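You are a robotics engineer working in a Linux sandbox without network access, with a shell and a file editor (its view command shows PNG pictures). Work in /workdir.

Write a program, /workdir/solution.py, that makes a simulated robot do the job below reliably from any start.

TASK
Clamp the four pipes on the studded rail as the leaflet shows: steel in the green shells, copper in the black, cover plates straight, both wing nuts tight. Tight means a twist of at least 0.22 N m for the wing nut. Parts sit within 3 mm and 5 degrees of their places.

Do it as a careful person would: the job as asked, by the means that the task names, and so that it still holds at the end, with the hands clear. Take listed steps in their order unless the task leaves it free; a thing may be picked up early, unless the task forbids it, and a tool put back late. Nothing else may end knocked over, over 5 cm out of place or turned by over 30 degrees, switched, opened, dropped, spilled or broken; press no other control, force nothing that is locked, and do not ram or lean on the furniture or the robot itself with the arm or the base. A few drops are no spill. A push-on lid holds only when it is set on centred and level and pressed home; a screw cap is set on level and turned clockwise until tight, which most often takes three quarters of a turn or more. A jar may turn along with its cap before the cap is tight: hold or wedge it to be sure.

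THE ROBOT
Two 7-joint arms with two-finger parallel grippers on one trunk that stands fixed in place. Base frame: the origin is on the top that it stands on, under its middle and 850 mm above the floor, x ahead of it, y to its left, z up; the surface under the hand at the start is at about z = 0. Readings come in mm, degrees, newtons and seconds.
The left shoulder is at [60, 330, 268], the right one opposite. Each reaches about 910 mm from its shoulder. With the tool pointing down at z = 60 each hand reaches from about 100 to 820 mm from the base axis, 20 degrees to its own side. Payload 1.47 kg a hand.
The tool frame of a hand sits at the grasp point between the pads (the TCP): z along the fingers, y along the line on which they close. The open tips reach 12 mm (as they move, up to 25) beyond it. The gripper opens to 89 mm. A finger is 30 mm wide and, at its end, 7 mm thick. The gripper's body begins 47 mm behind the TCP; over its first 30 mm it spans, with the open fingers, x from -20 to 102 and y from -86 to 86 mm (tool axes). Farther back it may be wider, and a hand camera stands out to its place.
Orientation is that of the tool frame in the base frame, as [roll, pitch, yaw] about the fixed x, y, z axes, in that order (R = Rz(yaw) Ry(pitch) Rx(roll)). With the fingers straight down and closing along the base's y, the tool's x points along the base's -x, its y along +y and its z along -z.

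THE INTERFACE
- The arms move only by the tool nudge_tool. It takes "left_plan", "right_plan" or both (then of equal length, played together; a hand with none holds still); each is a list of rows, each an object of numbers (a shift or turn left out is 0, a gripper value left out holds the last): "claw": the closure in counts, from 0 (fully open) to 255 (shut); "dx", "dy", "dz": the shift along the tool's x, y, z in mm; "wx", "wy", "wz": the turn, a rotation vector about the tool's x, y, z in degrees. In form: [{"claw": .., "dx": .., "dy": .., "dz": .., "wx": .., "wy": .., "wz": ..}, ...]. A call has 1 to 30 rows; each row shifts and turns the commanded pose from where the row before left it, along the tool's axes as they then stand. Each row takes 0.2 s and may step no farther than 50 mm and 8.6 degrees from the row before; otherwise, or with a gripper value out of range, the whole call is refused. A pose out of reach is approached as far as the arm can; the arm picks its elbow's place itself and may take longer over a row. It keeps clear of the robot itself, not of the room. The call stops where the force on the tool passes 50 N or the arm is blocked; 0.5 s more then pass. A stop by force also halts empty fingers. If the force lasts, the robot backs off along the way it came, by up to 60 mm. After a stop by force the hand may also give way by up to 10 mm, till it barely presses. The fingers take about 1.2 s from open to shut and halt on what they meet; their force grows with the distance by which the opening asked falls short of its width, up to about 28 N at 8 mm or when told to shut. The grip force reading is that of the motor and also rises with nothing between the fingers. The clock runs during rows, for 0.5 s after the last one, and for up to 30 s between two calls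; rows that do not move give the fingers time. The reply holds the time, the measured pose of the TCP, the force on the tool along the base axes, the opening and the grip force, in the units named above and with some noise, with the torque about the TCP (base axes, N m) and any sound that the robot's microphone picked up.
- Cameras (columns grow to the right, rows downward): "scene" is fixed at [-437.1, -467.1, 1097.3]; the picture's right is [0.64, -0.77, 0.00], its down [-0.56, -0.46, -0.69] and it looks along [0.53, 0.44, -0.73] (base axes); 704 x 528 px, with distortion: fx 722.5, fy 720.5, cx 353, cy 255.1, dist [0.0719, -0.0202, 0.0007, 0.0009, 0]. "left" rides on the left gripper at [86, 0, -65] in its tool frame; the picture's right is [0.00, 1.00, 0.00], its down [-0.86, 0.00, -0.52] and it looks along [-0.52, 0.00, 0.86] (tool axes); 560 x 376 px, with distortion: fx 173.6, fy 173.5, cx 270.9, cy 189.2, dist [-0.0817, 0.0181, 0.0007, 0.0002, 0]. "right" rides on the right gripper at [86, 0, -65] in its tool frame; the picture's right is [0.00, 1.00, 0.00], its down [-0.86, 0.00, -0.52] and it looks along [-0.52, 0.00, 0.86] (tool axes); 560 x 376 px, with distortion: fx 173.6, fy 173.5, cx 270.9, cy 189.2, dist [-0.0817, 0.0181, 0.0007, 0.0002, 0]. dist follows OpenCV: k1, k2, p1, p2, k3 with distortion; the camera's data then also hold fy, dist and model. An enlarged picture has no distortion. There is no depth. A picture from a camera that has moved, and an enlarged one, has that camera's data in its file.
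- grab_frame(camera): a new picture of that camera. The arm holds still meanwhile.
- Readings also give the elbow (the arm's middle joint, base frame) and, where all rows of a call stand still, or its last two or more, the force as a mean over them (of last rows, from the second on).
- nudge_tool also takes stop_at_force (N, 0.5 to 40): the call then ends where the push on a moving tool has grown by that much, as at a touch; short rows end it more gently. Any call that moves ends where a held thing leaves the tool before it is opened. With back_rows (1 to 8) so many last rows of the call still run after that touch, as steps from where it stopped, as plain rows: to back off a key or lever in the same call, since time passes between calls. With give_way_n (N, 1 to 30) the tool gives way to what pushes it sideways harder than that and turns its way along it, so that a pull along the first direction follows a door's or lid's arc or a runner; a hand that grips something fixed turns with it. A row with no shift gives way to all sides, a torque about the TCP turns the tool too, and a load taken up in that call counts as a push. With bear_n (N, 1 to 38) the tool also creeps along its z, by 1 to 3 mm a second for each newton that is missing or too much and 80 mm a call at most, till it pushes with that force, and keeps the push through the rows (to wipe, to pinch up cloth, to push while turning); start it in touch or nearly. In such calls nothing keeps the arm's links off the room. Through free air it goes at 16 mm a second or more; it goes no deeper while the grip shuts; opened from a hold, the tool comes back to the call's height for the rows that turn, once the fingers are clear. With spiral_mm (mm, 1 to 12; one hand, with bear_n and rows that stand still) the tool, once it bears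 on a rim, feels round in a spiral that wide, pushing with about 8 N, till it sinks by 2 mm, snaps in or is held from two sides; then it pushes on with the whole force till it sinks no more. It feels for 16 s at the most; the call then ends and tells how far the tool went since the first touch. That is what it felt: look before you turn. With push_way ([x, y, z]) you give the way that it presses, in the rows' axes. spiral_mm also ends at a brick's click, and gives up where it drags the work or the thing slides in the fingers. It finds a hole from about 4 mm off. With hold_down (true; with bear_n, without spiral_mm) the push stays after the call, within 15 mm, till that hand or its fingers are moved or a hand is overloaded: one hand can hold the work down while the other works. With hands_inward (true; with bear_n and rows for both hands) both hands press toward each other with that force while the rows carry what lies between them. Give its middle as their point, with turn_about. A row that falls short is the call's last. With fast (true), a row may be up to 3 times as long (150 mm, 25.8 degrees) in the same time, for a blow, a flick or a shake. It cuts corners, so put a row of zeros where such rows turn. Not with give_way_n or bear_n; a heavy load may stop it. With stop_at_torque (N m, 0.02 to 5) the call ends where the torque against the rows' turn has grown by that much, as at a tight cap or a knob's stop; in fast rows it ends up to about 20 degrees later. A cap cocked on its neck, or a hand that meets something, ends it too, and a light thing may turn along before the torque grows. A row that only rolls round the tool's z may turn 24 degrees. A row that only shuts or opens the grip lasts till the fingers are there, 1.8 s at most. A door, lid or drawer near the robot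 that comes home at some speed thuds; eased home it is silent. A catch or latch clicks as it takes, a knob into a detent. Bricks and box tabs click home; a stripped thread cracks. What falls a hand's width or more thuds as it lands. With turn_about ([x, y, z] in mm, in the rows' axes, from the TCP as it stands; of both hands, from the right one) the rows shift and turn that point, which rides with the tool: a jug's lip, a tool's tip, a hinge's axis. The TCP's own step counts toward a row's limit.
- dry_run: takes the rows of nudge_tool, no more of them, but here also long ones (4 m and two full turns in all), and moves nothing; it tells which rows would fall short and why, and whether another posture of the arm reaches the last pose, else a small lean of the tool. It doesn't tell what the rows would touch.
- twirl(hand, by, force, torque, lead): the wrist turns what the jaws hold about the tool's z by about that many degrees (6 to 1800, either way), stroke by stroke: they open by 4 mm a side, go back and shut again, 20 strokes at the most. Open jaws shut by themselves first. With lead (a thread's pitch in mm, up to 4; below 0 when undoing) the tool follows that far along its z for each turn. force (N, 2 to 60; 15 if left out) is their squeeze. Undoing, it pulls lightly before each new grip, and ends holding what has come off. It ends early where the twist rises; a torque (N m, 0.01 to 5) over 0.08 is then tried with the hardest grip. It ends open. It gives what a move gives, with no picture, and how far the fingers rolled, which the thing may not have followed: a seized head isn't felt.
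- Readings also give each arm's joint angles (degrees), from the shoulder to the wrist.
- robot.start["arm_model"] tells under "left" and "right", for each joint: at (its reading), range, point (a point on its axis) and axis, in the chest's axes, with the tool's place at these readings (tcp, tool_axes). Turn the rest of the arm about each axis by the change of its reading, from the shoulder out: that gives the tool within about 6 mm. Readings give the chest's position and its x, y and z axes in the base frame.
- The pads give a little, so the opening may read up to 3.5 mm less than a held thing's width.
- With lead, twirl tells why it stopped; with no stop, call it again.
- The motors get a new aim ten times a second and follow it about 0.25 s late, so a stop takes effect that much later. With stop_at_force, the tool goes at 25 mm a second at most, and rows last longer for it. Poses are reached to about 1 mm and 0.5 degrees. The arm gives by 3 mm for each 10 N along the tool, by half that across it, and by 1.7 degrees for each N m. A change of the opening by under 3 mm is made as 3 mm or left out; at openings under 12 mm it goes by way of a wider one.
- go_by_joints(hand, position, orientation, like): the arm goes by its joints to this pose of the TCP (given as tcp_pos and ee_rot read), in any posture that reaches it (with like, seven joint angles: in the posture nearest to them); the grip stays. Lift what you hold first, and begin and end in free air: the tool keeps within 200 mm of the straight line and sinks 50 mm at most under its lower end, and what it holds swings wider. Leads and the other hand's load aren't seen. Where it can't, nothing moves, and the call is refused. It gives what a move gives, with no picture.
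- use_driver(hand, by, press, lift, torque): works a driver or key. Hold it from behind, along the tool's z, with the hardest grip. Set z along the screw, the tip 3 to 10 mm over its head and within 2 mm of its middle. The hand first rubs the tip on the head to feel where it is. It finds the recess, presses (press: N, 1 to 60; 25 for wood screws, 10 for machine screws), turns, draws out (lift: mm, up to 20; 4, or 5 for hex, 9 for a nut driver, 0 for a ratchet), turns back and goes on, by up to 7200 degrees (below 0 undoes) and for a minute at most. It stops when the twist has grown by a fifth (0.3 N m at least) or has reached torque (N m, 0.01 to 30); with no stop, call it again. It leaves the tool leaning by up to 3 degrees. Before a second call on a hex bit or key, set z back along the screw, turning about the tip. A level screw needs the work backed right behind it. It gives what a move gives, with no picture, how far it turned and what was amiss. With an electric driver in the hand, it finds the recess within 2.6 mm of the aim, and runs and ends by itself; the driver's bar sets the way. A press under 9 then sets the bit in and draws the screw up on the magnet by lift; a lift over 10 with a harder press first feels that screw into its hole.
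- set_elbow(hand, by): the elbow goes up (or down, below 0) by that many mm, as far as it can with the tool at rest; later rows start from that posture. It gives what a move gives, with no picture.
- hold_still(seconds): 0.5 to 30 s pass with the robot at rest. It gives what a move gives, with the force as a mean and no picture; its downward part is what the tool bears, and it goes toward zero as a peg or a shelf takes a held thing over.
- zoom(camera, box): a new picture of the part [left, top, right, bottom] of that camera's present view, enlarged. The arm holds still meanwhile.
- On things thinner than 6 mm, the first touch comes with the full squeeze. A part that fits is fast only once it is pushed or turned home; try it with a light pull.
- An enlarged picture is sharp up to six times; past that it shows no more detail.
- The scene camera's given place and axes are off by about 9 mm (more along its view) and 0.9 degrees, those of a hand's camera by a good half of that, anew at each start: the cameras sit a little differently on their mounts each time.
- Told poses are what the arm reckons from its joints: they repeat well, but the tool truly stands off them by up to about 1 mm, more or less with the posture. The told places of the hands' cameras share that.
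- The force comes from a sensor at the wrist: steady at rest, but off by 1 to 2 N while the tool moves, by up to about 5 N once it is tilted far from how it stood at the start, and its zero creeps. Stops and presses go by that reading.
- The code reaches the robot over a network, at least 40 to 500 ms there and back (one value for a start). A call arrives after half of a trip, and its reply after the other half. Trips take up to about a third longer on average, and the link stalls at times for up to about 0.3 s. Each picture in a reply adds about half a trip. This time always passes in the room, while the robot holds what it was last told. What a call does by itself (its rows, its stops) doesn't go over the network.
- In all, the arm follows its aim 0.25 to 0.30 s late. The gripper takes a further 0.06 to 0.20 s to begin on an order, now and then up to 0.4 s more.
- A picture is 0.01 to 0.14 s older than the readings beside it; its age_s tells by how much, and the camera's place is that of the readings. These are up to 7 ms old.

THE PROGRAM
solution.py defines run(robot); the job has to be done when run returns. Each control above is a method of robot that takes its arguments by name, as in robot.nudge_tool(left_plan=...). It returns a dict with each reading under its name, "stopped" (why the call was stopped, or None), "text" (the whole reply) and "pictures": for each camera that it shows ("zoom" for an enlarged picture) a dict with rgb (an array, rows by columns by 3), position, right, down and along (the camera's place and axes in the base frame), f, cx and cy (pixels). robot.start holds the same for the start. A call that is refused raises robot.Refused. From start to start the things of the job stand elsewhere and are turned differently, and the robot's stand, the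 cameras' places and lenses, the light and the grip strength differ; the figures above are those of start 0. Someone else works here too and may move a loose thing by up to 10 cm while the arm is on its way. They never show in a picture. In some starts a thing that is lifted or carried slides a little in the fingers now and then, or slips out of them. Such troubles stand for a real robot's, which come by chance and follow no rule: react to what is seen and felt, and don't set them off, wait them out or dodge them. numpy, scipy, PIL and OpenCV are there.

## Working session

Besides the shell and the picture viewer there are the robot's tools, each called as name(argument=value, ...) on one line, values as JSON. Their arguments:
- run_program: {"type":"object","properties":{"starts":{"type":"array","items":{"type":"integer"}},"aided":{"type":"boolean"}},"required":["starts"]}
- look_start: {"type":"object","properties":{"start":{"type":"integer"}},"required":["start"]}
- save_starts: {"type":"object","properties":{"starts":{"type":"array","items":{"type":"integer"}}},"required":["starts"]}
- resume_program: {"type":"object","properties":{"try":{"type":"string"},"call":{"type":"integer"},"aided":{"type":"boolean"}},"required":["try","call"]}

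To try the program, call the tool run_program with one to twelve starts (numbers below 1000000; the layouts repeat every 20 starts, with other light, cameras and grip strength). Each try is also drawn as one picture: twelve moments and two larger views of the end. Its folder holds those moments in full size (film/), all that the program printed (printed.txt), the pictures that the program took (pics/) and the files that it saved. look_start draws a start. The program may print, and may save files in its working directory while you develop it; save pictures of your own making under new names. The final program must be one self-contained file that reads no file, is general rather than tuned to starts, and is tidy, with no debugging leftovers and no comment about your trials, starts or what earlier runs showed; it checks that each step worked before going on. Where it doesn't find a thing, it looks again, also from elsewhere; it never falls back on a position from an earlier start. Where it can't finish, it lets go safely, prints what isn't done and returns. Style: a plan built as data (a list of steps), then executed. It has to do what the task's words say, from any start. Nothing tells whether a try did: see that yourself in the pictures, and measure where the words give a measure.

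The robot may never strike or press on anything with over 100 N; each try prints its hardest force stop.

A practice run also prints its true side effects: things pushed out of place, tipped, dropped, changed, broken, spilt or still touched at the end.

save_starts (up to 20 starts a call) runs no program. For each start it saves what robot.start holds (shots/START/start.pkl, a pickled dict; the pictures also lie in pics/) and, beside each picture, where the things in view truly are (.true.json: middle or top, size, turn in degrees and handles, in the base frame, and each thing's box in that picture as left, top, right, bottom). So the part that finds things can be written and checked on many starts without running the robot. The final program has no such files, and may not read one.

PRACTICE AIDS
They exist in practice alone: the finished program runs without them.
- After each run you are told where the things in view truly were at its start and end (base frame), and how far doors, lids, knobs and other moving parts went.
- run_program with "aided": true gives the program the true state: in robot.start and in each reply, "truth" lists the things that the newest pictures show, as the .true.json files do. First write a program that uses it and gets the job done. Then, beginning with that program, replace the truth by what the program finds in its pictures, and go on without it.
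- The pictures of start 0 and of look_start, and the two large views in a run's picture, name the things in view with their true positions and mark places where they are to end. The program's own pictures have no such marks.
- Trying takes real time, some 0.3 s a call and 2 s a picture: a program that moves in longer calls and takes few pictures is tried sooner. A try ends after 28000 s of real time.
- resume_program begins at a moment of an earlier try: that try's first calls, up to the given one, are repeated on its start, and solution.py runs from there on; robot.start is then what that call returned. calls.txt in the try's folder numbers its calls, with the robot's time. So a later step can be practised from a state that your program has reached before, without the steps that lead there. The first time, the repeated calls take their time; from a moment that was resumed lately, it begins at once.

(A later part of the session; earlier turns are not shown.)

```bash
cd /workdir; ls; ls src dev runs; cat src/a_head.py; cat src/b_arm.py
```

```text
dev
pics
runs
shots
solution.py
src
start0
v
dev:
arm1.py
cal1.py
cal2.py
geo1.py
geo2.py
geo3.py
geo4.py
kin.py
mont.py
p1.py
p2.py
p3.py
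plib.py
vis.py

runs:
002_start1
003_start1
004_start7
005_start7
006_start7

src:
a_head.py
b_arm.py
"""Clamps four pipes on the studded rail, in the order of the leaflet.

The hand cameras find every part by fitting its shape to the picture. Each grip and
each path is checked against a model of the bench before the arm moves, and each
placed part is measured before the next one is fetched. The job itself is PLAN, at
the end of the file. Lengths are in mm, angles in degrees, poses 4 x 4 matrices.
"""
import heapq
import itertools
from dataclasses import dataclass, field

import cv2
import numpy as np
from scipy.spatial.transform import Rotation


class Trouble(Exception):
    """A step did not go as it should."""


# ---------------------------------------------------------------- poses

def shift(x=0.0, y=0.0, z=0.0):
    pose = np.eye(4)
    pose[:3, 3] = x, y, z
    return pose


def twist(six):
    """The pose given by a shift and a rotation vector."""
    pose = shift(*six[:3])
    pose[:3, :3] = cv2.Rodrigues(np.radians(np.array(six[3:], float)))[0]
    return pose


def turn(x=0.0, y=0.0, z=0.0):
    return twist([0, 0, 0, x, y, z])


def untwist(pose):
    return np.r_[pose[:3, 3], Rotation.from_matrix(pose[:3, :3]).as_rotvec(degrees=True)]


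def inverse(pose):
    back = np.eye(4)
    back[:3, :3] = pose[:3, :3].T
    back[:3, 3] = -pose[:3, 3] @ pose[:3, :3]
    return back


def apply(pose, points):
    """Points carried by a pose, or by each of a stack of poses."""
    moved = np.asarray(points, float) @ np.swapaxes(pose[..., :3, :3], -1, -2)
    return moved + (pose[..., None, :3, 3] if pose.ndim > 2 else pose[:3, 3])


def apart(a, b):
    """The distance and the angle between two poses."""
    six = untwist(inverse(a) @ b)
    return np.linalg.norm(six[:3]), np.linalg.norm(six[3:])


def angle(a, b):
    return np.degrees(np.arccos(np.clip(np.dot(unit(a), unit(b)), -1, 1)))


def unit(vectors):
    vectors = np.asarray(vectors, float)
    return vectors / (np.linalg.norm(vectors, axis=-1, keepdims=True) + 1e-12)


def aligning(a, b):
    """The smallest turn that takes direction a to direction b."""
    return turn(*unit(np.cross(a, b)) * angle(a, b))


UP = np.array([0.0, 0.0, 1.0])
DOWN = turn(y=180)      # the tool pointing down, its camera toward -x


# ---------------------------------------------------------------- room and robot as solids

def box(low, high, frame=np.eye(4)):
    """A solid as its middle's pose and its half sizes."""
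    low, high = np.array(low, float), np.array(high, float)
    return frame @ shift(*(low + high) / 2), np.abs(high - low) / 2


def distance_to_boxes(points, boxes):
    """Each point's distance from the nearest box, below 0 inside one."""
    flat = points.reshape(-1, 3).astype(np.float32)
    nearest = np.full(len(flat), 1e3, np.float32)
    for pose, half in boxes:
        back = inverse(pose).astype(np.float32)
        over = np.abs(back[:3, :3] @ flat.T + back[:3, 3:]) - half.astype(np.float32)[:, None]
        outside = np.sqrt((np.maximum(over, 0) ** 2).sum(0))
        nearest = np.minimum(nearest, outside + np.minimum(over.max(0), 0))
    return nearest.reshape(points.shape[:-1])


def distance_between_balls(a, a_radius, b, b_radius):
    """The least gap between two sets of balls, for each of a stack of postures."""
    square = (a ** 2).sum(-1)[..., :, None] + (b ** 2).sum(-1)[..., None, :] - 2 * a @ np.swapaxes(b, -1, -2)
    return (np.sqrt(np.maximum(square, 0)) - a_radius[:, None] - b_radius).min((-1, -2))


def finger_reach(gap):
    """How far the finger tips stand beyond the tool point at this opening."""
    return np.sqrt(55.0 ** 2 - (gap / 2 - 9) ** 2) - 30.0


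def gripper_balls(gap):
    """The gripper as balls (x, y, z, radius) in the tool frame; all but the fingers have a margin."""
    y, z = gap / 2, finger_reach(gap)
    side = [(x, y + 3.3, z - back, 3.4) for x in np.linspace(-12.6, 12.6, 5) for back in (3.4, 10, 18, 27, 36)]
    side += [(x, y + out, z, 0) for x in (-15.5, 15.5) for out in (0, 6.6)]
    side += [(0, y + 7.5, z - 14, 6.5), (0, y + 9, z - 25, 7), (0, y + 12, z - 35, 9),
             (9, y + 11, z - 46, 12), (-9, y + 11, z - 46, 12), (0, y + 19, z - 52, 13),
             (0, y + 26, z - 63, 18), (0, y / 2 + 37, z / 2 - 77, 19),
             (0, 14, -69, 23), (0, 30, -69, 23), (0, 22, -92, 32), (0, 12, -118, 40)]
    side += [(x, 6, back, 12) for x in (78, 94) for back in (-62, -78)]
    middle = [(0, 0, -69, 23), (0, 0, -150, 45), (70, 0, -95, 12), (55, 0, -110, 12), (40, 0, -125, 12)]
    return np.array(side + [(x, -y, z, r) for x, y, z, r in side] + middle)


# The right arm, stretched upward, as (link, x, y, z, radius) from its shoulder; the left is its mirror image.
ARM_BALLS = np.array([
    (0, 0, 0, -262, 62), (0, 0, 0, -200, 48), (0, 0, 0, -160, 48), (0, 0, 0, -120, 48), (1, 0, 0, -70, 50),
    (1, 0, 0, 0, 54), (1, 0, 40, 0, 50), (2, 0, 90, 0, 50), (2, 0, 95, 60, 48), (2, 0, 55, 120, 48),
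    (2, 0, 0, 170, 48), (3, 0, 0, 240, 50), (3, 52, -20, 293, 50), (4, 52, -85, 293, 46), (4, 15, -85, 340, 44),
    (4, -25, -20, 385, 48), (4, -25, 0, 440, 44), (5, -25, 0, 490, 42), (5, -25, -35, 550, 42),
    (5, -25, -72, 600, 40), (5, -25, -72, 635, 40), (6, -25, -10, 635, 42), (6, -101, 0, 605, 42),
    (6, -101, 0, 650, 42), (6, -101, 0, 700, 42)], float)
MAST_BALLS = np.array([(-10 - 0.33 * h, 0, 120 + h, 32 + 0.02 * h) for h in range(0, 560, 35)]
                      + [(-140, y, 790, 90) for y in (-50, 50)] + [(0, 0, 35, 58)], float)
MAST_FOOT = box((-110, -32, 92), (75, 32, 120))


class Chain:
    """An arm's kinematics, for many postures at once."""

    def __init__(self, model, chest, mirrored):
        self.limits = np.array(model['range'])
        self.points, self.axes = apply(chest, model['point']), unit(model['axis']) @ chest[:3, :3].T
        tool = shift(*model['tcp'])
        tool[:3, :3] = Rotation.from_matrix(np.transpose(model['tool_axes'])).as_matrix()
        upright = self.links(-np.array([model['at']]))[0]
        self.points = np.array([apply(link, point) for link, point in zip(upright, self.points)])
        self.axes = np.array([link[:3, :3] @ axis for link, axis in zip(upright, self.axes)])
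        self.tool_at_zero = upright[7] @ chest @ tool
        self.ball_link, self.ball_radius = ARM_BALLS[:, 0].astype(int), ARM_BALLS[:, 4]
        self.ball_centre = self.points[0] + ARM_BALLS[:, 1:4] * (1, -1 if mirrored else 1, 1)

    def links(self, joints):
        poses = np.tile(np.eye(4), (len(joints), 8, 1, 1))
        for i, (axis, point) in enumerate(zip(self.axes, self.points)):
            cross, angles = np.cross(np.eye(3), axis), np.radians(joints[:, i])[:, None, None]
            step = poses[:, i + 1]
            step[:, :3, :3] += np.sin(angles) * cross + (1 - np.cos(angles)) * (cross @ cross)
            step[:, :3, 3] = point - step[:, :3, :3] @ point
            poses[:, i + 1] = poses[:, i] @ step
        return poses

    def tool(self, joints):
        return self.links(np.array([joints], float))[0, 7] @ self.tool_at_zero

    def balls(self, joints):
        """The arm's ball centres and the tool's poses."""
        links = self.links(joints)
        own = links[:, self.ball_link]
        return (own[..., :3, :3] @ self.ball_centre[..., None])[..., 0] + own[..., :3, 3], links[:, 7] @ self.tool_at_zero

    def solve(self, goal, seeds, rounds=30):
        """From each seed, the nearby posture that puts the tool at the goal, and whether there is one."""
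        joints = np.array(seeds, float)
        for _ in range(rounds):
            links = self.links(joints)
            tool = links[:, 7] @ self.tool_at_zero
            spin = Rotation.from_matrix(goal[:3, :3] @ np.swapaxes(tool[:, :3, :3], 1, 2)).as_rotvec()
            error = np.c_[(goal[:3, 3] - tool[:, :3, 3]) / 300, spin]
            size = np.linalg.norm(error, axis=1)
            if size.max() < 1e-4:
                break
            axes = (links[:, :7, :3, :3] @ self.axes[..., None])[..., 0]
            points = (links[:, :7, :3, :3] @ self.points[..., None])[..., 0] + links[:, :7, :3, 3]
            slopes = np.concatenate([np.cross(axes, tool[:, None, :3, 3] - points) / 300, axes], 2)
            damped = np.swapaxes(slopes, 1, 2) @ slopes + (1e-5 + 0.05 * size ** 2)[:, None, None] * np.eye(6)
            joints += np.degrees(slopes @ np.linalg.solve(damped, error[..., None]))[..., 0]
        middle = self.limits.mean(1)
        return (joints - middle + 180) % 360 - 180 + middle, size < 1e-3

    def slack(self, joints):
        """How far the joint nearest to its end is from it."""
        return np.minimum(joints - self.limits[:, 0], self.limits[:, 1] - joints).min(-1)
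```

```bash
cd /workdir; cat dev/plib.py; cat dev/p3.py; cat dev/vis.py; cat dev/geo1.py; cat dev/mont.py
```

```text
import numpy as np, pickle, time
from PIL import Image
from scipy.spatial.transform import Rotation as Rot
def R_of(rpy): return Rot.from_euler('xyz', rpy, degrees=True).as_matrix()
def down(yaw=0, lean=0, side=0):
    # yaw 0: camera toward the robot
    return Rot.from_euler('z', yaw, degrees=True).as_matrix() @ np.diag([-1.,1,-1]) @ Rot.from_euler('y', lean, degrees=True).as_matrix() @ Rot.from_euler('x', side, degrees=True).as_matrix()
class P:
    def __init__(s, robot):
        s.r=robot; s.last=robot.start; s.n=0; s.log=[]
    def upd(s, r):
        if 'left_tcp_pos' in r: s.last=r
        return r
    def pose(s,h): return np.array(s.last[h+'_tcp_pos'],float), R_of(s.last[h+'_ee_rot'])
    def rows(s,h,p,R,step=45,ang=8,start=None):
        p0,R0=start or s.pose(h)
        p=np.array(p,float)
        rv=Rot.from_matrix(R0.T@R).as_rotvec()
        n=max(1,int(np.ceil(max(np.linalg.norm(p-p0)/step,np.degrees(np.linalg.norm(rv))/ang))))
        out=[];Rc=R0
        for i in range(n):
            d=Rc.T@(p-p0)/n; w=np.degrees(rv/n)
            out.append(dict(dx=d[0],dy=d[1],dz=d[2],wx=w[0],wy=w[1],wz=w[2]))
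            Rc=Rc@Rot.from_rotvec(rv/n).as_matrix()
        return [{k:float(v) for k,v in r.items()} for r in out]
    def move(s,h,p,R=None,step=45,ang=8,claw=None,verbose=True,**kw):
        if R is None: R=s.pose(h)[1]
        rows=s.rows(h,p,R,step,ang)
        if claw is not None: rows[0]['claw']=claw
        for i in range(0,len(rows),30):
            r=s.upd(s.r.nudge_tool(**{h+'_plan':rows[i:i+30]},**kw))
            if r['stopped']: break
        if verbose:
            q,Q=s.pose(h)
            print(h,'move',np.round(p,1),'err',np.round(q-p,1),round(np.degrees(Rot.from_matrix(Q.T@R).magnitude()),2),'stop',r['stopped'],'F',r[h+'_force'],'j',r[h+'_joint angles'],'t',r['time_s'],list(r.get('pictures',{})))
        return r
    def claw(s,h,c):
        r=s.upd(s.r.nudge_tool(**{h+'_plan':[{'claw':c}]}))
        print(h,'claw',c,'gap',r[h+'_finger_gap'],'f',r[h+'_finger_force'],'t',r['time_s'])
        return r
    def shot(s,h,name,box=None):
        r=s.r.grab_frame(camera=h) if box is None else s.r.zoom(camera=h,box=box)
        p=r['pictures'][h if box is None else 'zoom']
        Image.fromarray(p['rgb']).save(name+'.png')
        d=dict(p); d['hand']=h; d['reading']={k:v for k,v in s.last.items() if k not in('pictures','arm_model')}
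        d['truth']=r.get('truth'); d['box']=box
        pickle.dump(d,open(name+'.pkl','wb'))
        return r
def run(robot):
    s=P(robot)
    chest=shift(*robot.start['chest position'])
    ch={h:Chain(robot.start['arm_model'][h],chest,h=='left') for h in ('left','right')}
    def go(h,goal,like):
        q,ok=ch[h].solve(goal,[like]); t=s.last['time_s']; w=time.time()
        try:
            r=s.upd(robot.go_by_joints(hand=h,position=goal[:3,3].tolist(),orientation=Rotation.from_matrix(goal[:3,:3]).as_euler('xyz',degrees=True).tolist(),like=q[0].tolist()))
        except robot.Refused as e:
            print('refused',e); return
        p,R=s.pose(h)
        print('go',ok,np.round(q[0],1),'got',np.round(r[h+'_joint angles']-q[0],1),'err',np.round(p-goal[:3,3],1),'dt',round(r['time_s']-t,1),round(time.time()-w,1),r['stopped'])
    s.move('left',[400,330,380],down(0))
    go('right',shift(330,-270,250)@turn(z=90)@DOWN,[-20,-40,33,150,24,57,82])
    go('right',shift(330,-270,250)@turn(z=90)@DOWN,[20,-40,-10,150,-10,57,82])
    go('right',shift(330,-270,250)@turn(z=270)@DOWN,[20,-40,-10,150,-10,57,-82])
    go('right',shift(330,-270,250)@turn(z=30)@DOWN,[0,-40,10,150,10,57,150])
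    go('right',shift(330,-270,250)@turn(z=330)@DOWN,[0,-40,10,150,10,57,-150])
    go('right',shift(320,-150,150)@turn(z=180)@DOWN,[20,-40,10,150,10,57,0])
    r=s.upd(robot.hold_still(seconds=1)); print(r['right_tcp_pos'],r['right_ee_rot'])
    for i in range(4): s.move('right',[320,-150,150],down(180))
    for d in [(3,0,0),(3,1,0),(2,1,0),(2,1,-20),(2,1,-20),(2,1,-40)]:
        s.move('right',np.array([320,-150,150])+d,down(180),step=5)
        r=s.upd(robot.hold_still(seconds=.5)); print('   then',r['right_tcp_pos'],r['right_ee_rot'])
    for i in range(2):
        r=s.upd(robot.nudge_tool(right_plan=[{}])); print('zero row',r['right_tcp_pos'],r['right_ee_rot'])
    s.move('right',[280,-140,90],down(180),claw=170)
    s.move('right',[280,-140,45],down(180))
    r=s.move('right',[280,-140,30],down(180),step=1,stop_at_force=3); print(r['text'][:330])
    r=s.upd(robot.hold_still(seconds=.5)); print('   then',r['right_tcp_pos'],r['right_force'],r['right_finger_gap'])
    r=s.upd(robot.nudge_tool(right_plan=[{}])); print('zero row',r['right_tcp_pos'],r['right_force'])
    for i in range(3):
        r=s.upd(robot.nudge_tool(right_plan=[{'dz':-.7}])); print('up',r['right_tcp_pos'],r['right_force'])
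    r=s.upd(robot.nudge_tool(right_plan=[{}]*5,bear_n=5)); print('bear',r['right_tcp_pos'],r['right_force'],r['stopped'],r['time_s'])
    s.move('right',[280,-140,150],down(180))
    s.move('right',[330,-250,300],down(180))
    # the right hand seen by the left camera
    s.move('left',[300,100,330],down(0))
    s.move('left',[280,20,300],down(-90,-45))
    s.upd(robot.hold_still(seconds=.5)); s.shot('left','g0'); s.shot('left','g1',[150,90,390,250])
    s.claw('right',0); s.shot('left','g2',[150,90,390,250])
    s.move('right',[330,-250,300],down(90)); s.upd(robot.hold_still(seconds=.5)); s.shot('left','g3',[150,90,390,250])
    s.claw('right',170); s.shot('left','g4',[150,90,390,250])
import numpy as np, cv2, pickle
from scipy.spatial.transform import Rotation as Rot
from scipy.optimize import least_squares
np.set_printoptions(precision=2,suppress=True,linewidth=170)
def T(p=(0,0,0),R=None):
    M=np.eye(4); M[:3,3]=p
    if R is not None: M[:3,:3]=R
    return M
def rot(ax,d): return Rot.from_euler(ax,d,degrees=True).as_matrix()
def T6(x): return T(x[:3],Rot.from_rotvec(np.radians(x[3:6])).as_matrix())
def app(M,p): return np.asarray(p,float)@M[:3,:3].T+M[:3,3]
_n=Rot.from_matrix(np.array([[0,1,0],[-.855,0,-.5186],[-.5186,0,.855]]).T).as_matrix()
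NOM=T([86,0,-65],_n)
class View:
    def __init__(s,name,mode='cam'):
        p=pickle.load(open(name+'.pkl','rb')); s.name=name; s.d=p
        s.rgb=p['rgb']; s.f=p['f']; s.c=np.array([p['cx'],p['cy']]); s.hand=p.get('hand')
        if p.get('dist') is not None:
            K=np.array([[s.f,0,s.c[0]],[0,p['fy'],s.c[1]],[0,0,1]]); s.f*=.85
            K2=np.array([[s.f,0,s.c[0]],[0,s.f,s.c[1]],[0,0,1]])
            s.rgb=cv2.undistort(s.rgb,K,np.array(p['dist']),None,K2)
        s.told=T(p['position'],Rot.from_matrix(np.array([p['right'],p['down'],p['along']]).T).as_matrix())
        if s.hand:
            r=p['reading']; s.tcp=T(r[s.hand+'_tcp_pos'],Rot.from_euler('xyz',r[s.hand+'_ee_rot'],degrees=True).as_matrix()); s.gap=r[s.hand+'_finger_gap']
            if mode=='tcp': s.told=s.tcp@NOM
        s.pose=s.told
        s.img=cv2.GaussianBlur(s.rgb.astype(np.float32),(0,0),.7)
    def proj(s,P,pose=None):
        M=s.pose if pose is None else pose
        q=(np.asarray(P,float)-M[:3,3])@M[:3,:3]
        return q[...,:2]/q[...,2:]*s.f+s.c
    def ray(s,uv):
        d=np.append((np.array(uv,float)-s.c)/s.f,1); d=s.pose[:3,:3]@d
        return s.pose[:3,3],d/np.linalg.norm(d)
    def hit(s,uv,val,ax=2):
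        o,d=s.ray(uv); return o+d*(val-o[ax])/d[ax]
def tri(obs):
    A=np.zeros((3,3));b=np.zeros(3)
    for v,uv in obs:
        o,d=v.ray(uv); M=np.eye(3)-np.outer(d,d); A+=M; b+=M@o
    return np.linalg.solve(A,b)
def seg(a,b,step=2,trim=1.):
    a,b=np.array(a,float),np.array(b,float); L=np.linalg.norm(b-a); n=max(1,int((L-2*trim)/step))
    t=(trim+(np.arange(n)+.5)/n*(L-2*trim))/L
    return np.c_[a+t[:,None]*(b-a),np.tile((b-a)/L,(n,1))]
def poly(pts,step=2,trim=1.,closed=True):
    n=len(pts); return np.vstack([seg(pts[i],pts[(i+1)%n],step,trim) for i in range(n if closed else n-1)])
def circ(c,r,n=24):
    a=np.arange(n)*2*np.pi/n
    return np.c_[c[0]+r*np.cos(a),c[1]+r*np.sin(a),np.full(n,c[2]),-np.sin(a),np.cos(a),0*a]
def search(v,P,D,rng,minmag=4):
    uv=v.proj(P); t=v.proj(P+.1*D)-uv; t/=np.linalg.norm(t,axis=1)[:,None]+1e-9; n=np.c_[-t[:,1],t[:,0]]
    s=np.arange(-rng-1,rng+1.01,.5); prof=0
    for k in (-1.5,0,1.5):
        g=(uv[:,None]+k*t[:,None]+s[None,:,None]*n[:,None]).astype(np.float32)
        prof=prof+cv2.remap(v.img,g[...,0],g[...,1],cv2.INTER_LINEAR,borderMode=cv2.BORDER_REPLICATE)/3
    G=np.linalg.norm(prof[:,2:]-prof[:,:-2],axis=2); s=s[1:-1]
    W=G*np.exp(-.5*(s/rng)**2)
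    pk=(G[:,1:-1]>=G[:,2:])&(G[:,1:-1]>=G[:,:-2])
    i=np.argmax(W[:,1:-1]*pk,axis=1)+1; r=np.arange(len(P))
    a,b,c=G[r,i-1],G[r,i],G[r,i+1]
    off=s[i]+.25*(a-c)/np.minimum(a-2*b+c,-1e-6)
    h,w=v.rgb.shape[:2]
    ok=(b>minmag)&pk[r,i-1]&(uv[:,0]>3)&(uv[:,0]<w-4)&(uv[:,1]>3)&(uv[:,1]<h-4)
    return uv+off[:,None]*n,n,ok
def draw(v,items,k=1,crop=None):
    im=cv2.resize(v.rgb,None,fx=k,fy=k,interpolation=cv2.INTER_CUBIC)
    for E in items:
        q=(E[:,:3]-v.pose[:3,3])@v.pose[:3,2]>5
        for p in v.proj(E[q,:3]):
            p=(p+.5)*k-.5
            if 0<=p[0]<im.shape[1]-1 and 0<=p[1]<im.shape[0]-1: im[int(round(p[1])),int(round(p[0]))]=(255,0,255)
    return im
def xf(M,E): return np.c_[app(M,E[:,:3]),E[:,3:6]@M[:3,:3].T]
def save(ims,cols,f='/workdir/v/a.png'):
    h=max(i.shape[0] for i in ims); w=max(i.shape[1] for i in ims); rows=(len(ims)+cols-1)//cols
    m=np.zeros((h*rows,w*cols,3),np.uint8)
    for k,i in enumerate(ims): m[k//cols*h:k//cols*h+i.shape[0],k%cols*w:k%cols*w+i.shape[1]]=i
    cv2.imwrite(f,m[...,::-1])
import sys; sys.path.insert(0,'/workdir/dev')
from vis import *
D='/workdir/runs/005_start7/'
XR=T6(np.array([8.92,-1.77,-0.91,-0.12,0.12,0.13]))
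def V(n):
    v=View(D+n,'tcp'); v.pose=v.told@(XR if v.hand=='right' else XL); return v
def tip(g): return np.sqrt(55**2-(g/2-9)**2)-55
def fing(g,sides):
    xs,ys,zs,xp,yp,zp=16,6.63,21.65,-16.15,.4,23.85; E=[]; z=tip(g)
    for s in sides:
        y=lambda d:s*(g/2+d)
        E+=[seg([xs,y(ys),z+zs-2],[xs,y(ys),z+zs-25],.5,0),seg([xs,y(2),z+zs],[xs,y(ys-1),z+zs],.2,0),seg([10,y(yp),z+zp],[-10,y(yp),z+zp],1,0),seg([xp,y(yp),z+zp-4],[xp,y(yp),z+zp-22],1,0)]
    return np.vstack(E)
v=View(D+'pipes0','tcp'); E=fing(88.8,(1,-1)); x=np.zeros(3)
for rng in [14,10,6,3,2]:
    v.pose=NOM@T(x); q,n,ok=search(v,E[:,:3],E[:,3:],rng,20)
    r=least_squares(lambda x:((v.proj(E[:,:3],NOM@T(x))-q)*n).sum(1)[ok],x,loss='cauchy',f_scale=rng/4); x=r.x
XL=T(x)
if __name__=='__main__':
    print('left',x,np.median(np.abs(r.fun)))
    v=V('stand1'); a=v.hit((80,246),12); b=v.hit((319,246),12); print('stand foot',a,b)
    for uv in [(50,307),(327,307),(48,318),(328,320)]: print(v.hit(uv,a[1],1))
    v=V('rail1'); a=v.hit((1331-1120,598-376),12); print('rail foot',a,v.hit((1502-1120,597-376),12))
    print('board',V('c3').hit((553,401-375),12),V('c2').hit((120,350),12))
    v=V('rail2')
    for uv in [(281,1277-1128),(161,1279-1128),(400,1278-1128),(107,1195-1128),(191,1195-1128),(370,1195-1128),(453,1195-1128),(206,1351-1128),(355,1351-1128)]: print('top',v.hit(uv,112),v.hit(uv,115))
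    w=V('rail4')
    print('stud tip',tri([(v,(107,1362-1128)),(w,(1224-1120,1447-1128))]),tri([(v,(454,1362-1128)),(w,(1586-1120,1446-1128))]))
    print('hole',tri([(v,(281,1277-1128)),(w,(1404-1120,1284-1128)),(V('rail3'),(624-560,1316-1128))]))
    print('plate corner',tri([(v,(370,1195-1128)),(w,(1514-1120,1207-1128)),(V('rail3'),(759-560,1165-1128))]))
    print('lip',tri([(v,(370,1226-1128)),(w,(1517-1120,1238-1128)),(V('rail3'),(766-560,1220-1128))]))
    save([V(n).rgb for n in ['rail5','stand0','rail0','pipes0','pipes1']]+[cv2.resize(pickle.load(open(D+'grip0.pkl','rb'))['rgb'],(500,375))],3)
import sys
from PIL import Image, ImageDraw
out=sys.argv[1]; cols=int(sys.argv[2]); fs=sys.argv[3:]
ims=[Image.open(f).convert('RGB') for f in fs]
w=max(i.width for i in ims); h=max(i.height for i in ims)
rows=(len(ims)+cols-1)//cols
m=Image.new('RGB',(w*cols,h*rows))
for k,(f,i) in enumerate(zip(fs,ims)):
    ImageDraw.Draw(i).text((4,4),f.split('/')[-1],fill=(255,0,0))
    m.paste(i,((k%cols)*w,(k//cols)*h))
m.save(out)
```

View /workdir/start0/pics/000_scene.png

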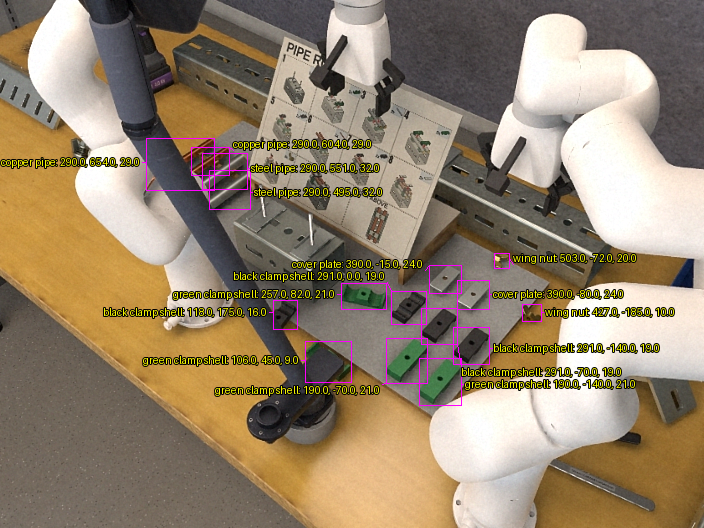

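```bash
cd /workdir; ls runs/005_start7 runs/004_start7 runs/003_start1 | head -150; python3 dev/mont.py v/a.png 2 runs/006_start7/g1.png runs/006_start7/g2.png runs/006_start7/g3.png runs/006_start7/g4.png; cat shots/0/pics/000_scene.true.json | head -60
```

```text
runs/003_start1:
calls.txt
film
film.png
leaf_a.png
leaf_all.png
leaf_b.png
leaf_c.png
leaf_d.png
leaf_e.png
leaf_f.png
parts.png
pics
pipes.png
printed.txt
rail.png
solution.py

runs/004_start7:
a.pkl
a.png
b.pkl
b.png
c.pkl
c.png
calls.txt
d.pkl
d.png
e.pkl
e.png
f.pkl
f.png
film
film.png
g.pkl
g.png
h.pkl
h.png
i.pkl
i.png
j.pkl
j.png
k.pkl
k.png
pics
printed.txt
solution.py

runs/005_start7:
c0.pkl
c0.png
c1.pkl
c1.png
c2.pkl
c2.png
c3.pkl
c3.png
c4.pkl
c4.png
c5.pkl
c5.png
c6.pkl
c6.png
c7.pkl
c7.png
calls.txt
film
film.png
fr_30.pkl
fr_30.png
fr_openL.pkl
fr_openL.png
fr_openR.pkl
fr_openR.png
fr_shut.pkl
fr_shut.png
grip0.pkl
grip0.png
nut0.pkl
nut0.png
nut1.pkl
nut1.png
pics
pipes0.pkl
pipes0.png
pipes1.pkl
pipes1.png
pole0.pkl
pole0.png
pole1.pkl
pole1.png
printed.txt
rail0.pkl
rail0.png
rail1.pkl
rail1.png
rail2.pkl
rail2.png
rail3.pkl
rail3.png
rail4.pkl
rail4.png
rail5.pkl
rail5.png
sh0.pkl
sh0.png
sh1.pkl
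sh1.png
solution.py
stand0.pkl
stand0.png
stand1.pkl
stand1.png
{"time_s": 0.0, "things": [{"name": "green clamp shell", "centre": [257.0, 82.0, 21.0], "size": [30.0, 82.0, 18.0], "yaw": 23.0, "tilt": 0, "foot_top_z": [12.0, 30.0], "box": [341, 283, 386, 309]}, {"name": "green clamp shell", "centre": [106.0, 45.0, 9.0], "size": [30.0, 82.0, 18.0], "yaw": -2.0, "tilt": 0, "foot_top_z": [0.0, 18.0], "box": [305, 341, 351, 382]}, {"name": "green clamp shell", "centre": [190.0, -70.0, 21.0], "size": [30.0, 82.0, 18.0], "yaw": -90.0, "tilt": 180, "foot_top_z": [12.0, 30.0], "box": [386, 338, 427, 383]}, {"name": "green clamp shell", "centre": [190.0, -140.0, 21.0], "size": [30.0, 82.0, 18.0], "yaw": -90.0, "tilt": 180, "foot_top_z": [12.0, 30.0], "box": [419, 358, 461, 405]}, {"name": "steel pipe", "centre": [290.0, 495.0, 32.0], "size": [220.0, 25.0, 25.0], "yaw": 0.0, "tilt": 0, "foot_top_z": [20.0, 45.0], "box": [209, 170, 250, 209]}, {"name": "steel pipe", "centre": [290.0, 551.0, 32.0], "size": [220.0, 25.0, 25.0], "yaw": 0.0, "tilt": 0, "foot_top_z": [20.0, 45.0], "box": [202, 153, 247, 189]}, {"name": "black clamp shell", "centre": [118.0, 175.0, 16.0], "size": [30.0, 68.0, 14.0], "yaw": -87.0, "tilt": 15, "foot_top_z": [0.0, 32.0], "box": [273, 300, 297, 329]}, {"name": "black clamp shell", "centre": [291.0, 0.0, 19.0], "size": [30.0, 68.0, 14.0], "yaw": -90.0, "tilt": 0, "foot_top_z": [12.0, 27.0], "box": [391, 291, 426, 324]}, {"name": "black clamp shell", "centre": [291.0, -70.0, 19.0], "size": [30.0, 68.0, 14.0], "yaw": -90.0, "tilt": 180, "foot_top_z": [12.0, 27.0], "box": [421, 308, 457, 344]}, {"name": "black clamp shell", "centre": [291.0, -140.0, 19.0], "size": [30.0, 68.0, 14.0], "yaw": -90.0, "tilt": 180, "foot_top_z": [12.0, 27.0], "box": [453, 327, 489, 364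]}, {"name": "copper pipe", "centre": [290.0, 604.0, 29.0], "size": [220.0, 18.0, 18.0], "yaw": 0.0, "tilt": 0, "foot_top_z": [20.0, 38.0], "box": [191, 147, 229, 175]}, {"name": "copper pipe", "centre": [290.0, 654.0, 29.0], "size": [220.0, 18.0, 18.0], "yaw": 0.0, "tilt": 0, "foot_top_z": [20.0, 38.0], "box": [146, 138, 214, 190]}, {"name": "cover plate", "centre": [390.0, -15.0, 24.0], "size": [30.0, 66.0, 5.0], "yaw": -90.0, "tilt": 0, "foot_top_z": [21.0, 26.0], "box": [429, 265, 461, 293]}, {"name": "cover plate", "centre": [390.0, -80.0, 24.0], "size": [30.0, 66.0, 5.0], "yaw": -90.0, "tilt": 0, "foot_top_z": [21.0, 26.0], "box": [457, 280, 489, 309]}, {"name": "wing nut", "centre": [503.0, -72.0, 20.0], "size": [41.0, 16.0, 21.0], "yaw": 8.0, "tilt": 90, "foot_top_z": [12.0, 28.0], "box": [494, 253, 509, 268]}, {"name": "wing nut", "centre": [427.0, -185.0, 10.0], "size": [41.0, 16.0, 21.0], "yaw": 98.0, "tilt": 87, "foot_top_z": [-6.0, 26.0], "box": [522, 304, 541, 321]}]}
```

View /workdir/v/a.png

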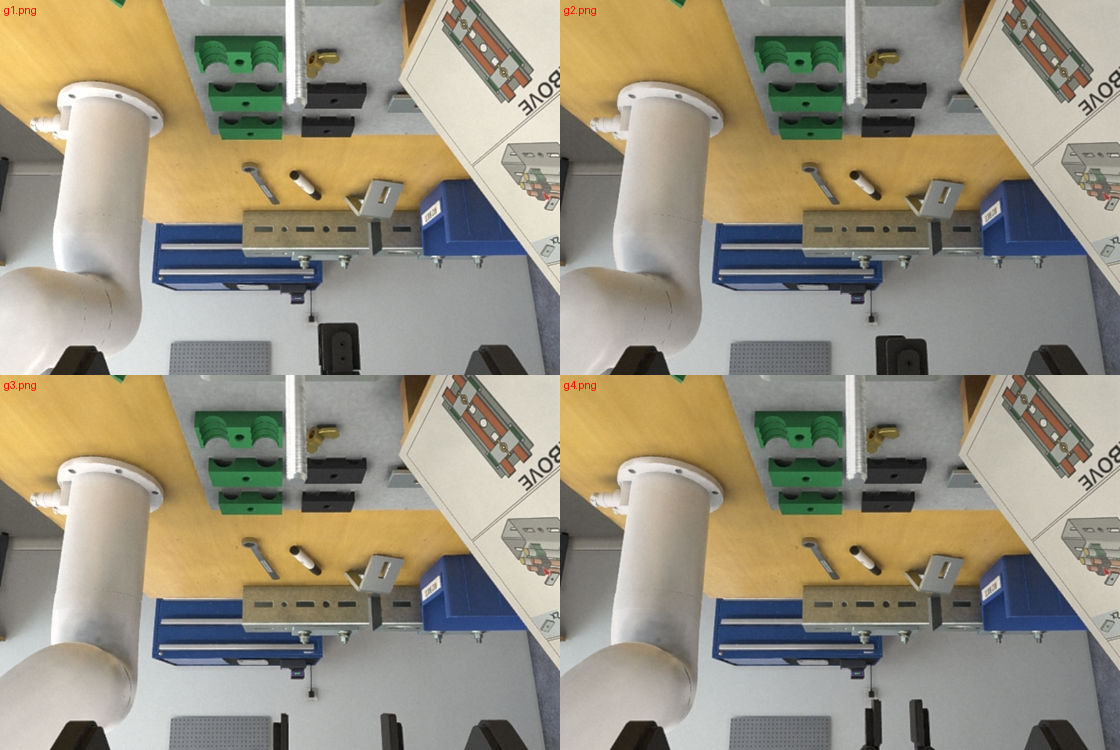

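```bash
cd /workdir; cat > dev/lay.py <<'E'
import json,glob,numpy as np
def things(k):
    out=[]
    for f in sorted(glob.glob(f'/workdir/shots/{k}/pics/*.true.json')):
        for t in json.load(open(f))['things']:
            if not any(t['name']==u['name'] and t['centre']==u['centre'] for u in out): out.append(t)
    return out
def rail(ts):
    p=max([t['centre'] for t in ts if t['name']=='cover plate'],key=lambda c:c[1]); return np.array([p[0]-155,p[1]+265,0])
if __name__=='__main__':
  for k in range(20):
    ts=things(k); r=rail(ts)
    print(k,len(ts),r[:2],' '.join('%s(%d,%d,%d|%d,%d|%d..%d)'%(t['name'][0],*(np.array(t['centre'])-r),t['yaw'],t['tilt'],*t['foot_top_z']) for t in ts if t['name'][0] in 'gbw' and t['tilt']!=180))
E
python3 dev/lay.py; python3 dev/mont.py v/a.png 2 runs/005_start7/pipes0.png runs/005_start7/pipes1.png runs/005_start7/rail2.png runs/005_start7/nut0.png
```

```text
0 16 [235. 250.] g(22,-168,21|23,0|12..30) g(-129,-205,9|-2,0|0..18) b(-117,-75,16|-87,15|0..32) b(56,-250,19|-90,0|12..27) w(268,-322,20|8,90|12..28) w(192,-435,10|98,87|-6..26)
1 16 [235. 150.] g(-118,20,18|-42,14|0..36) g(-45,-250,21|-90,0|12..30) b(56,-180,19|-90,0|12..27) b(77,-245,19|-17,0|12..27) w(250,-286,20|23,90|12..28) w(133,-436,9|-138,80|-8..26)
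2 16 [235. 250.] g(-126,-28,17|-91,11|0..34) g(9,-160,21|-63,0|12..30) b(-121,-186,15|-92,14|0..31) b(-92,-130,19|-93,0|12..27) w(230,-435,10|100,86|-6..26) w(253,-301,20|3,90|6..34)
3 16 [235. 150.] g(-114,26,19|-118,14|0..38) g(-114,-253,19|110,14|0..38) b(56,-180,19|-90,0|12..27) b(251,-268,19|-13,0|12..27) w(169,-438,9|146,83|-7..25) w(261,-415,20|60,90|12..28)
4 16 [235. 150.] g(-129,-143,9|-1,0|0..18) g(-31,-208,21|-153,0|12..30) b(57,-158,19|-168,0|12..27) b(56,-250,19|-90,0|12..27) w(259,-421,20|-20,90|12..28) w(153,-380,20|17,90|12..28)
5 16 [285. 100.] g(-110,71,20|-112,15|0..40) g(-45,-250,21|-90,0|12..30) b(-85,-83,19|-13,0|12..27) b(27,-163,19|-159,0|12..27) w(186,-389,20|-175,90|12..28) w(245,-239,20|-33,90|12..28)
6 16 [285. 200.] g(-115,37,19|108,13|0..38) g(-27,-198,21|173,0|12..30) b(56,-180,19|-90,0|12..27) b(138,-433,17|-55,19|0..34) w(256,-416,20|-61,90|6..34) w(267,-356,20|152,90|6..34)
7 16 [285.  50.] g(-116,-154,18|-47,14|0..37) g(-45,-250,21|-90,0|12..30) b(261,-295,19|19,0|12..27) b(-114,-10,17|-77,16|0..34) w(33,-264,20|49,90|12..28) w(219,-226,20|178,90|12..28)
8 16 [235. 250.] g(-122,-407,9|-179,0|0..18) g(-45,-250,21|-90,0|12..30) b(25,-175,19|77,0|12..27) b(-89,-164,19|-103,0|12..27) w(240,-396,20|-61,90|12..28) w(50,-256,20|-115,90|12..28)
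9 16 [285. 100.] g(-118,-98,15|0,29|0..30) g(-84,-225,21|-70,0|12..30) b(34,-163,19|-36,0|12..27) b(237,-239,19|58,0|12..27) w(33,-245,20|18,90|6..34) w(280,-332,20|88,90|6..34)
10 16 [285. 150.] g(-57,-216,21|-14,0|12..30) g(-102,-110,21|30,0|12..30) b(-128,32,7|-177,0|0..15) b(121,-406,19|180,0|12..27) w(-23,-439,8|47,90|-6..22) w(260,-354,20|143,90|12..28)
11 16 [235. 150.] g(-89,-173,21|143,0|12..30) g(-100,-73,21|8,0|12..30) b(56,-180,19|-90,0|12..27) b(148,-420,19|16,0|12..27) w(245,-284,20|-141,90|12..28) w(-120,-301,8|-56,90|0..16)
12 16 [285.  50.] g(-45,-180,21|-90,0|12..30) g(-128,-280,9|177,0|0..18) b(-49,-246,19|-87,0|12..27) b(220,-437,16|-176,15|0..32) w(262,-286,20|-99,90|12..28) w(269,-368,20|116,90|12..28)
13 16 [285. 100.] g(-7,-132,21|85,0|12..30) g(-45,-250,21|-90,0|12..30) b(56,-180,19|-90,0|12..27) b(265,-254,19|11,0|12..27) w(256,-394,20|-117,90|12..28) w(186,-445,7|44,119|-5..19)
14 16 [235. 250.] g(-33,-214,21|-31,0|12..30) g(-121,-164,9|180,0|0..18) b(56,-180,19|-90,0|12..27) b(-113,-31,17|148,19|0..34) w(247,-313,20|-14,90|6..34) w(48,-254,20|144,90|6..34)
15 16 [285. 100.] g(245,-290,21|-155,0|12..30) g(-45,-250,21|-90,0|12..30) b(-111,-95,18|-111,17|0..36) b(21,-149,19|110,0|12..27) w(198,-436,10|-92,89|-6..25) w(241,-377,20|148,90|12..28)
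16 16 [235. 150.] g(35,-163,21|-40,0|12..30) g(-45,-250,21|-90,0|12..30) b(80,-35,19|-1,0|12..27) b(242,-376,19|-37,0|12..27) w(63,-432,9|-166,79|-8..27) w(282,-241,20|-117,90|12..28)
17 16 [285. 150.] g(-58,-143,21|76,0|12..30) g(-122,-73,18|-88,12|0..35) b(264,-415,19|103,0|12..27) b(59,-198,19|-102,0|12..27) w(89,-434,9|-174,82|-7..26) w(50,-155,20|179,90|12..28)
18 16 [285. 100.] g(53,-160,21|-139,0|12..30) g(-45,-250,21|-90,0|12..30) b(-96,38,19|-26,0|12..27) b(240,-434,17|171,16|0..34) w(248,-248,20|18,90|12..28) w(125,-421,20|-127,90|12..28)
19 16 [235. 150.] g(-103,-142,21|-102,0|12..30) g(-88,-238,21|59,0|12..30) b(-86,46,19|-14,0|12..27) b(256,-236,19|108,0|12..27) w(38,-251,20|52,90|12..28) w(275,-307,20|82,90|12..28)
```

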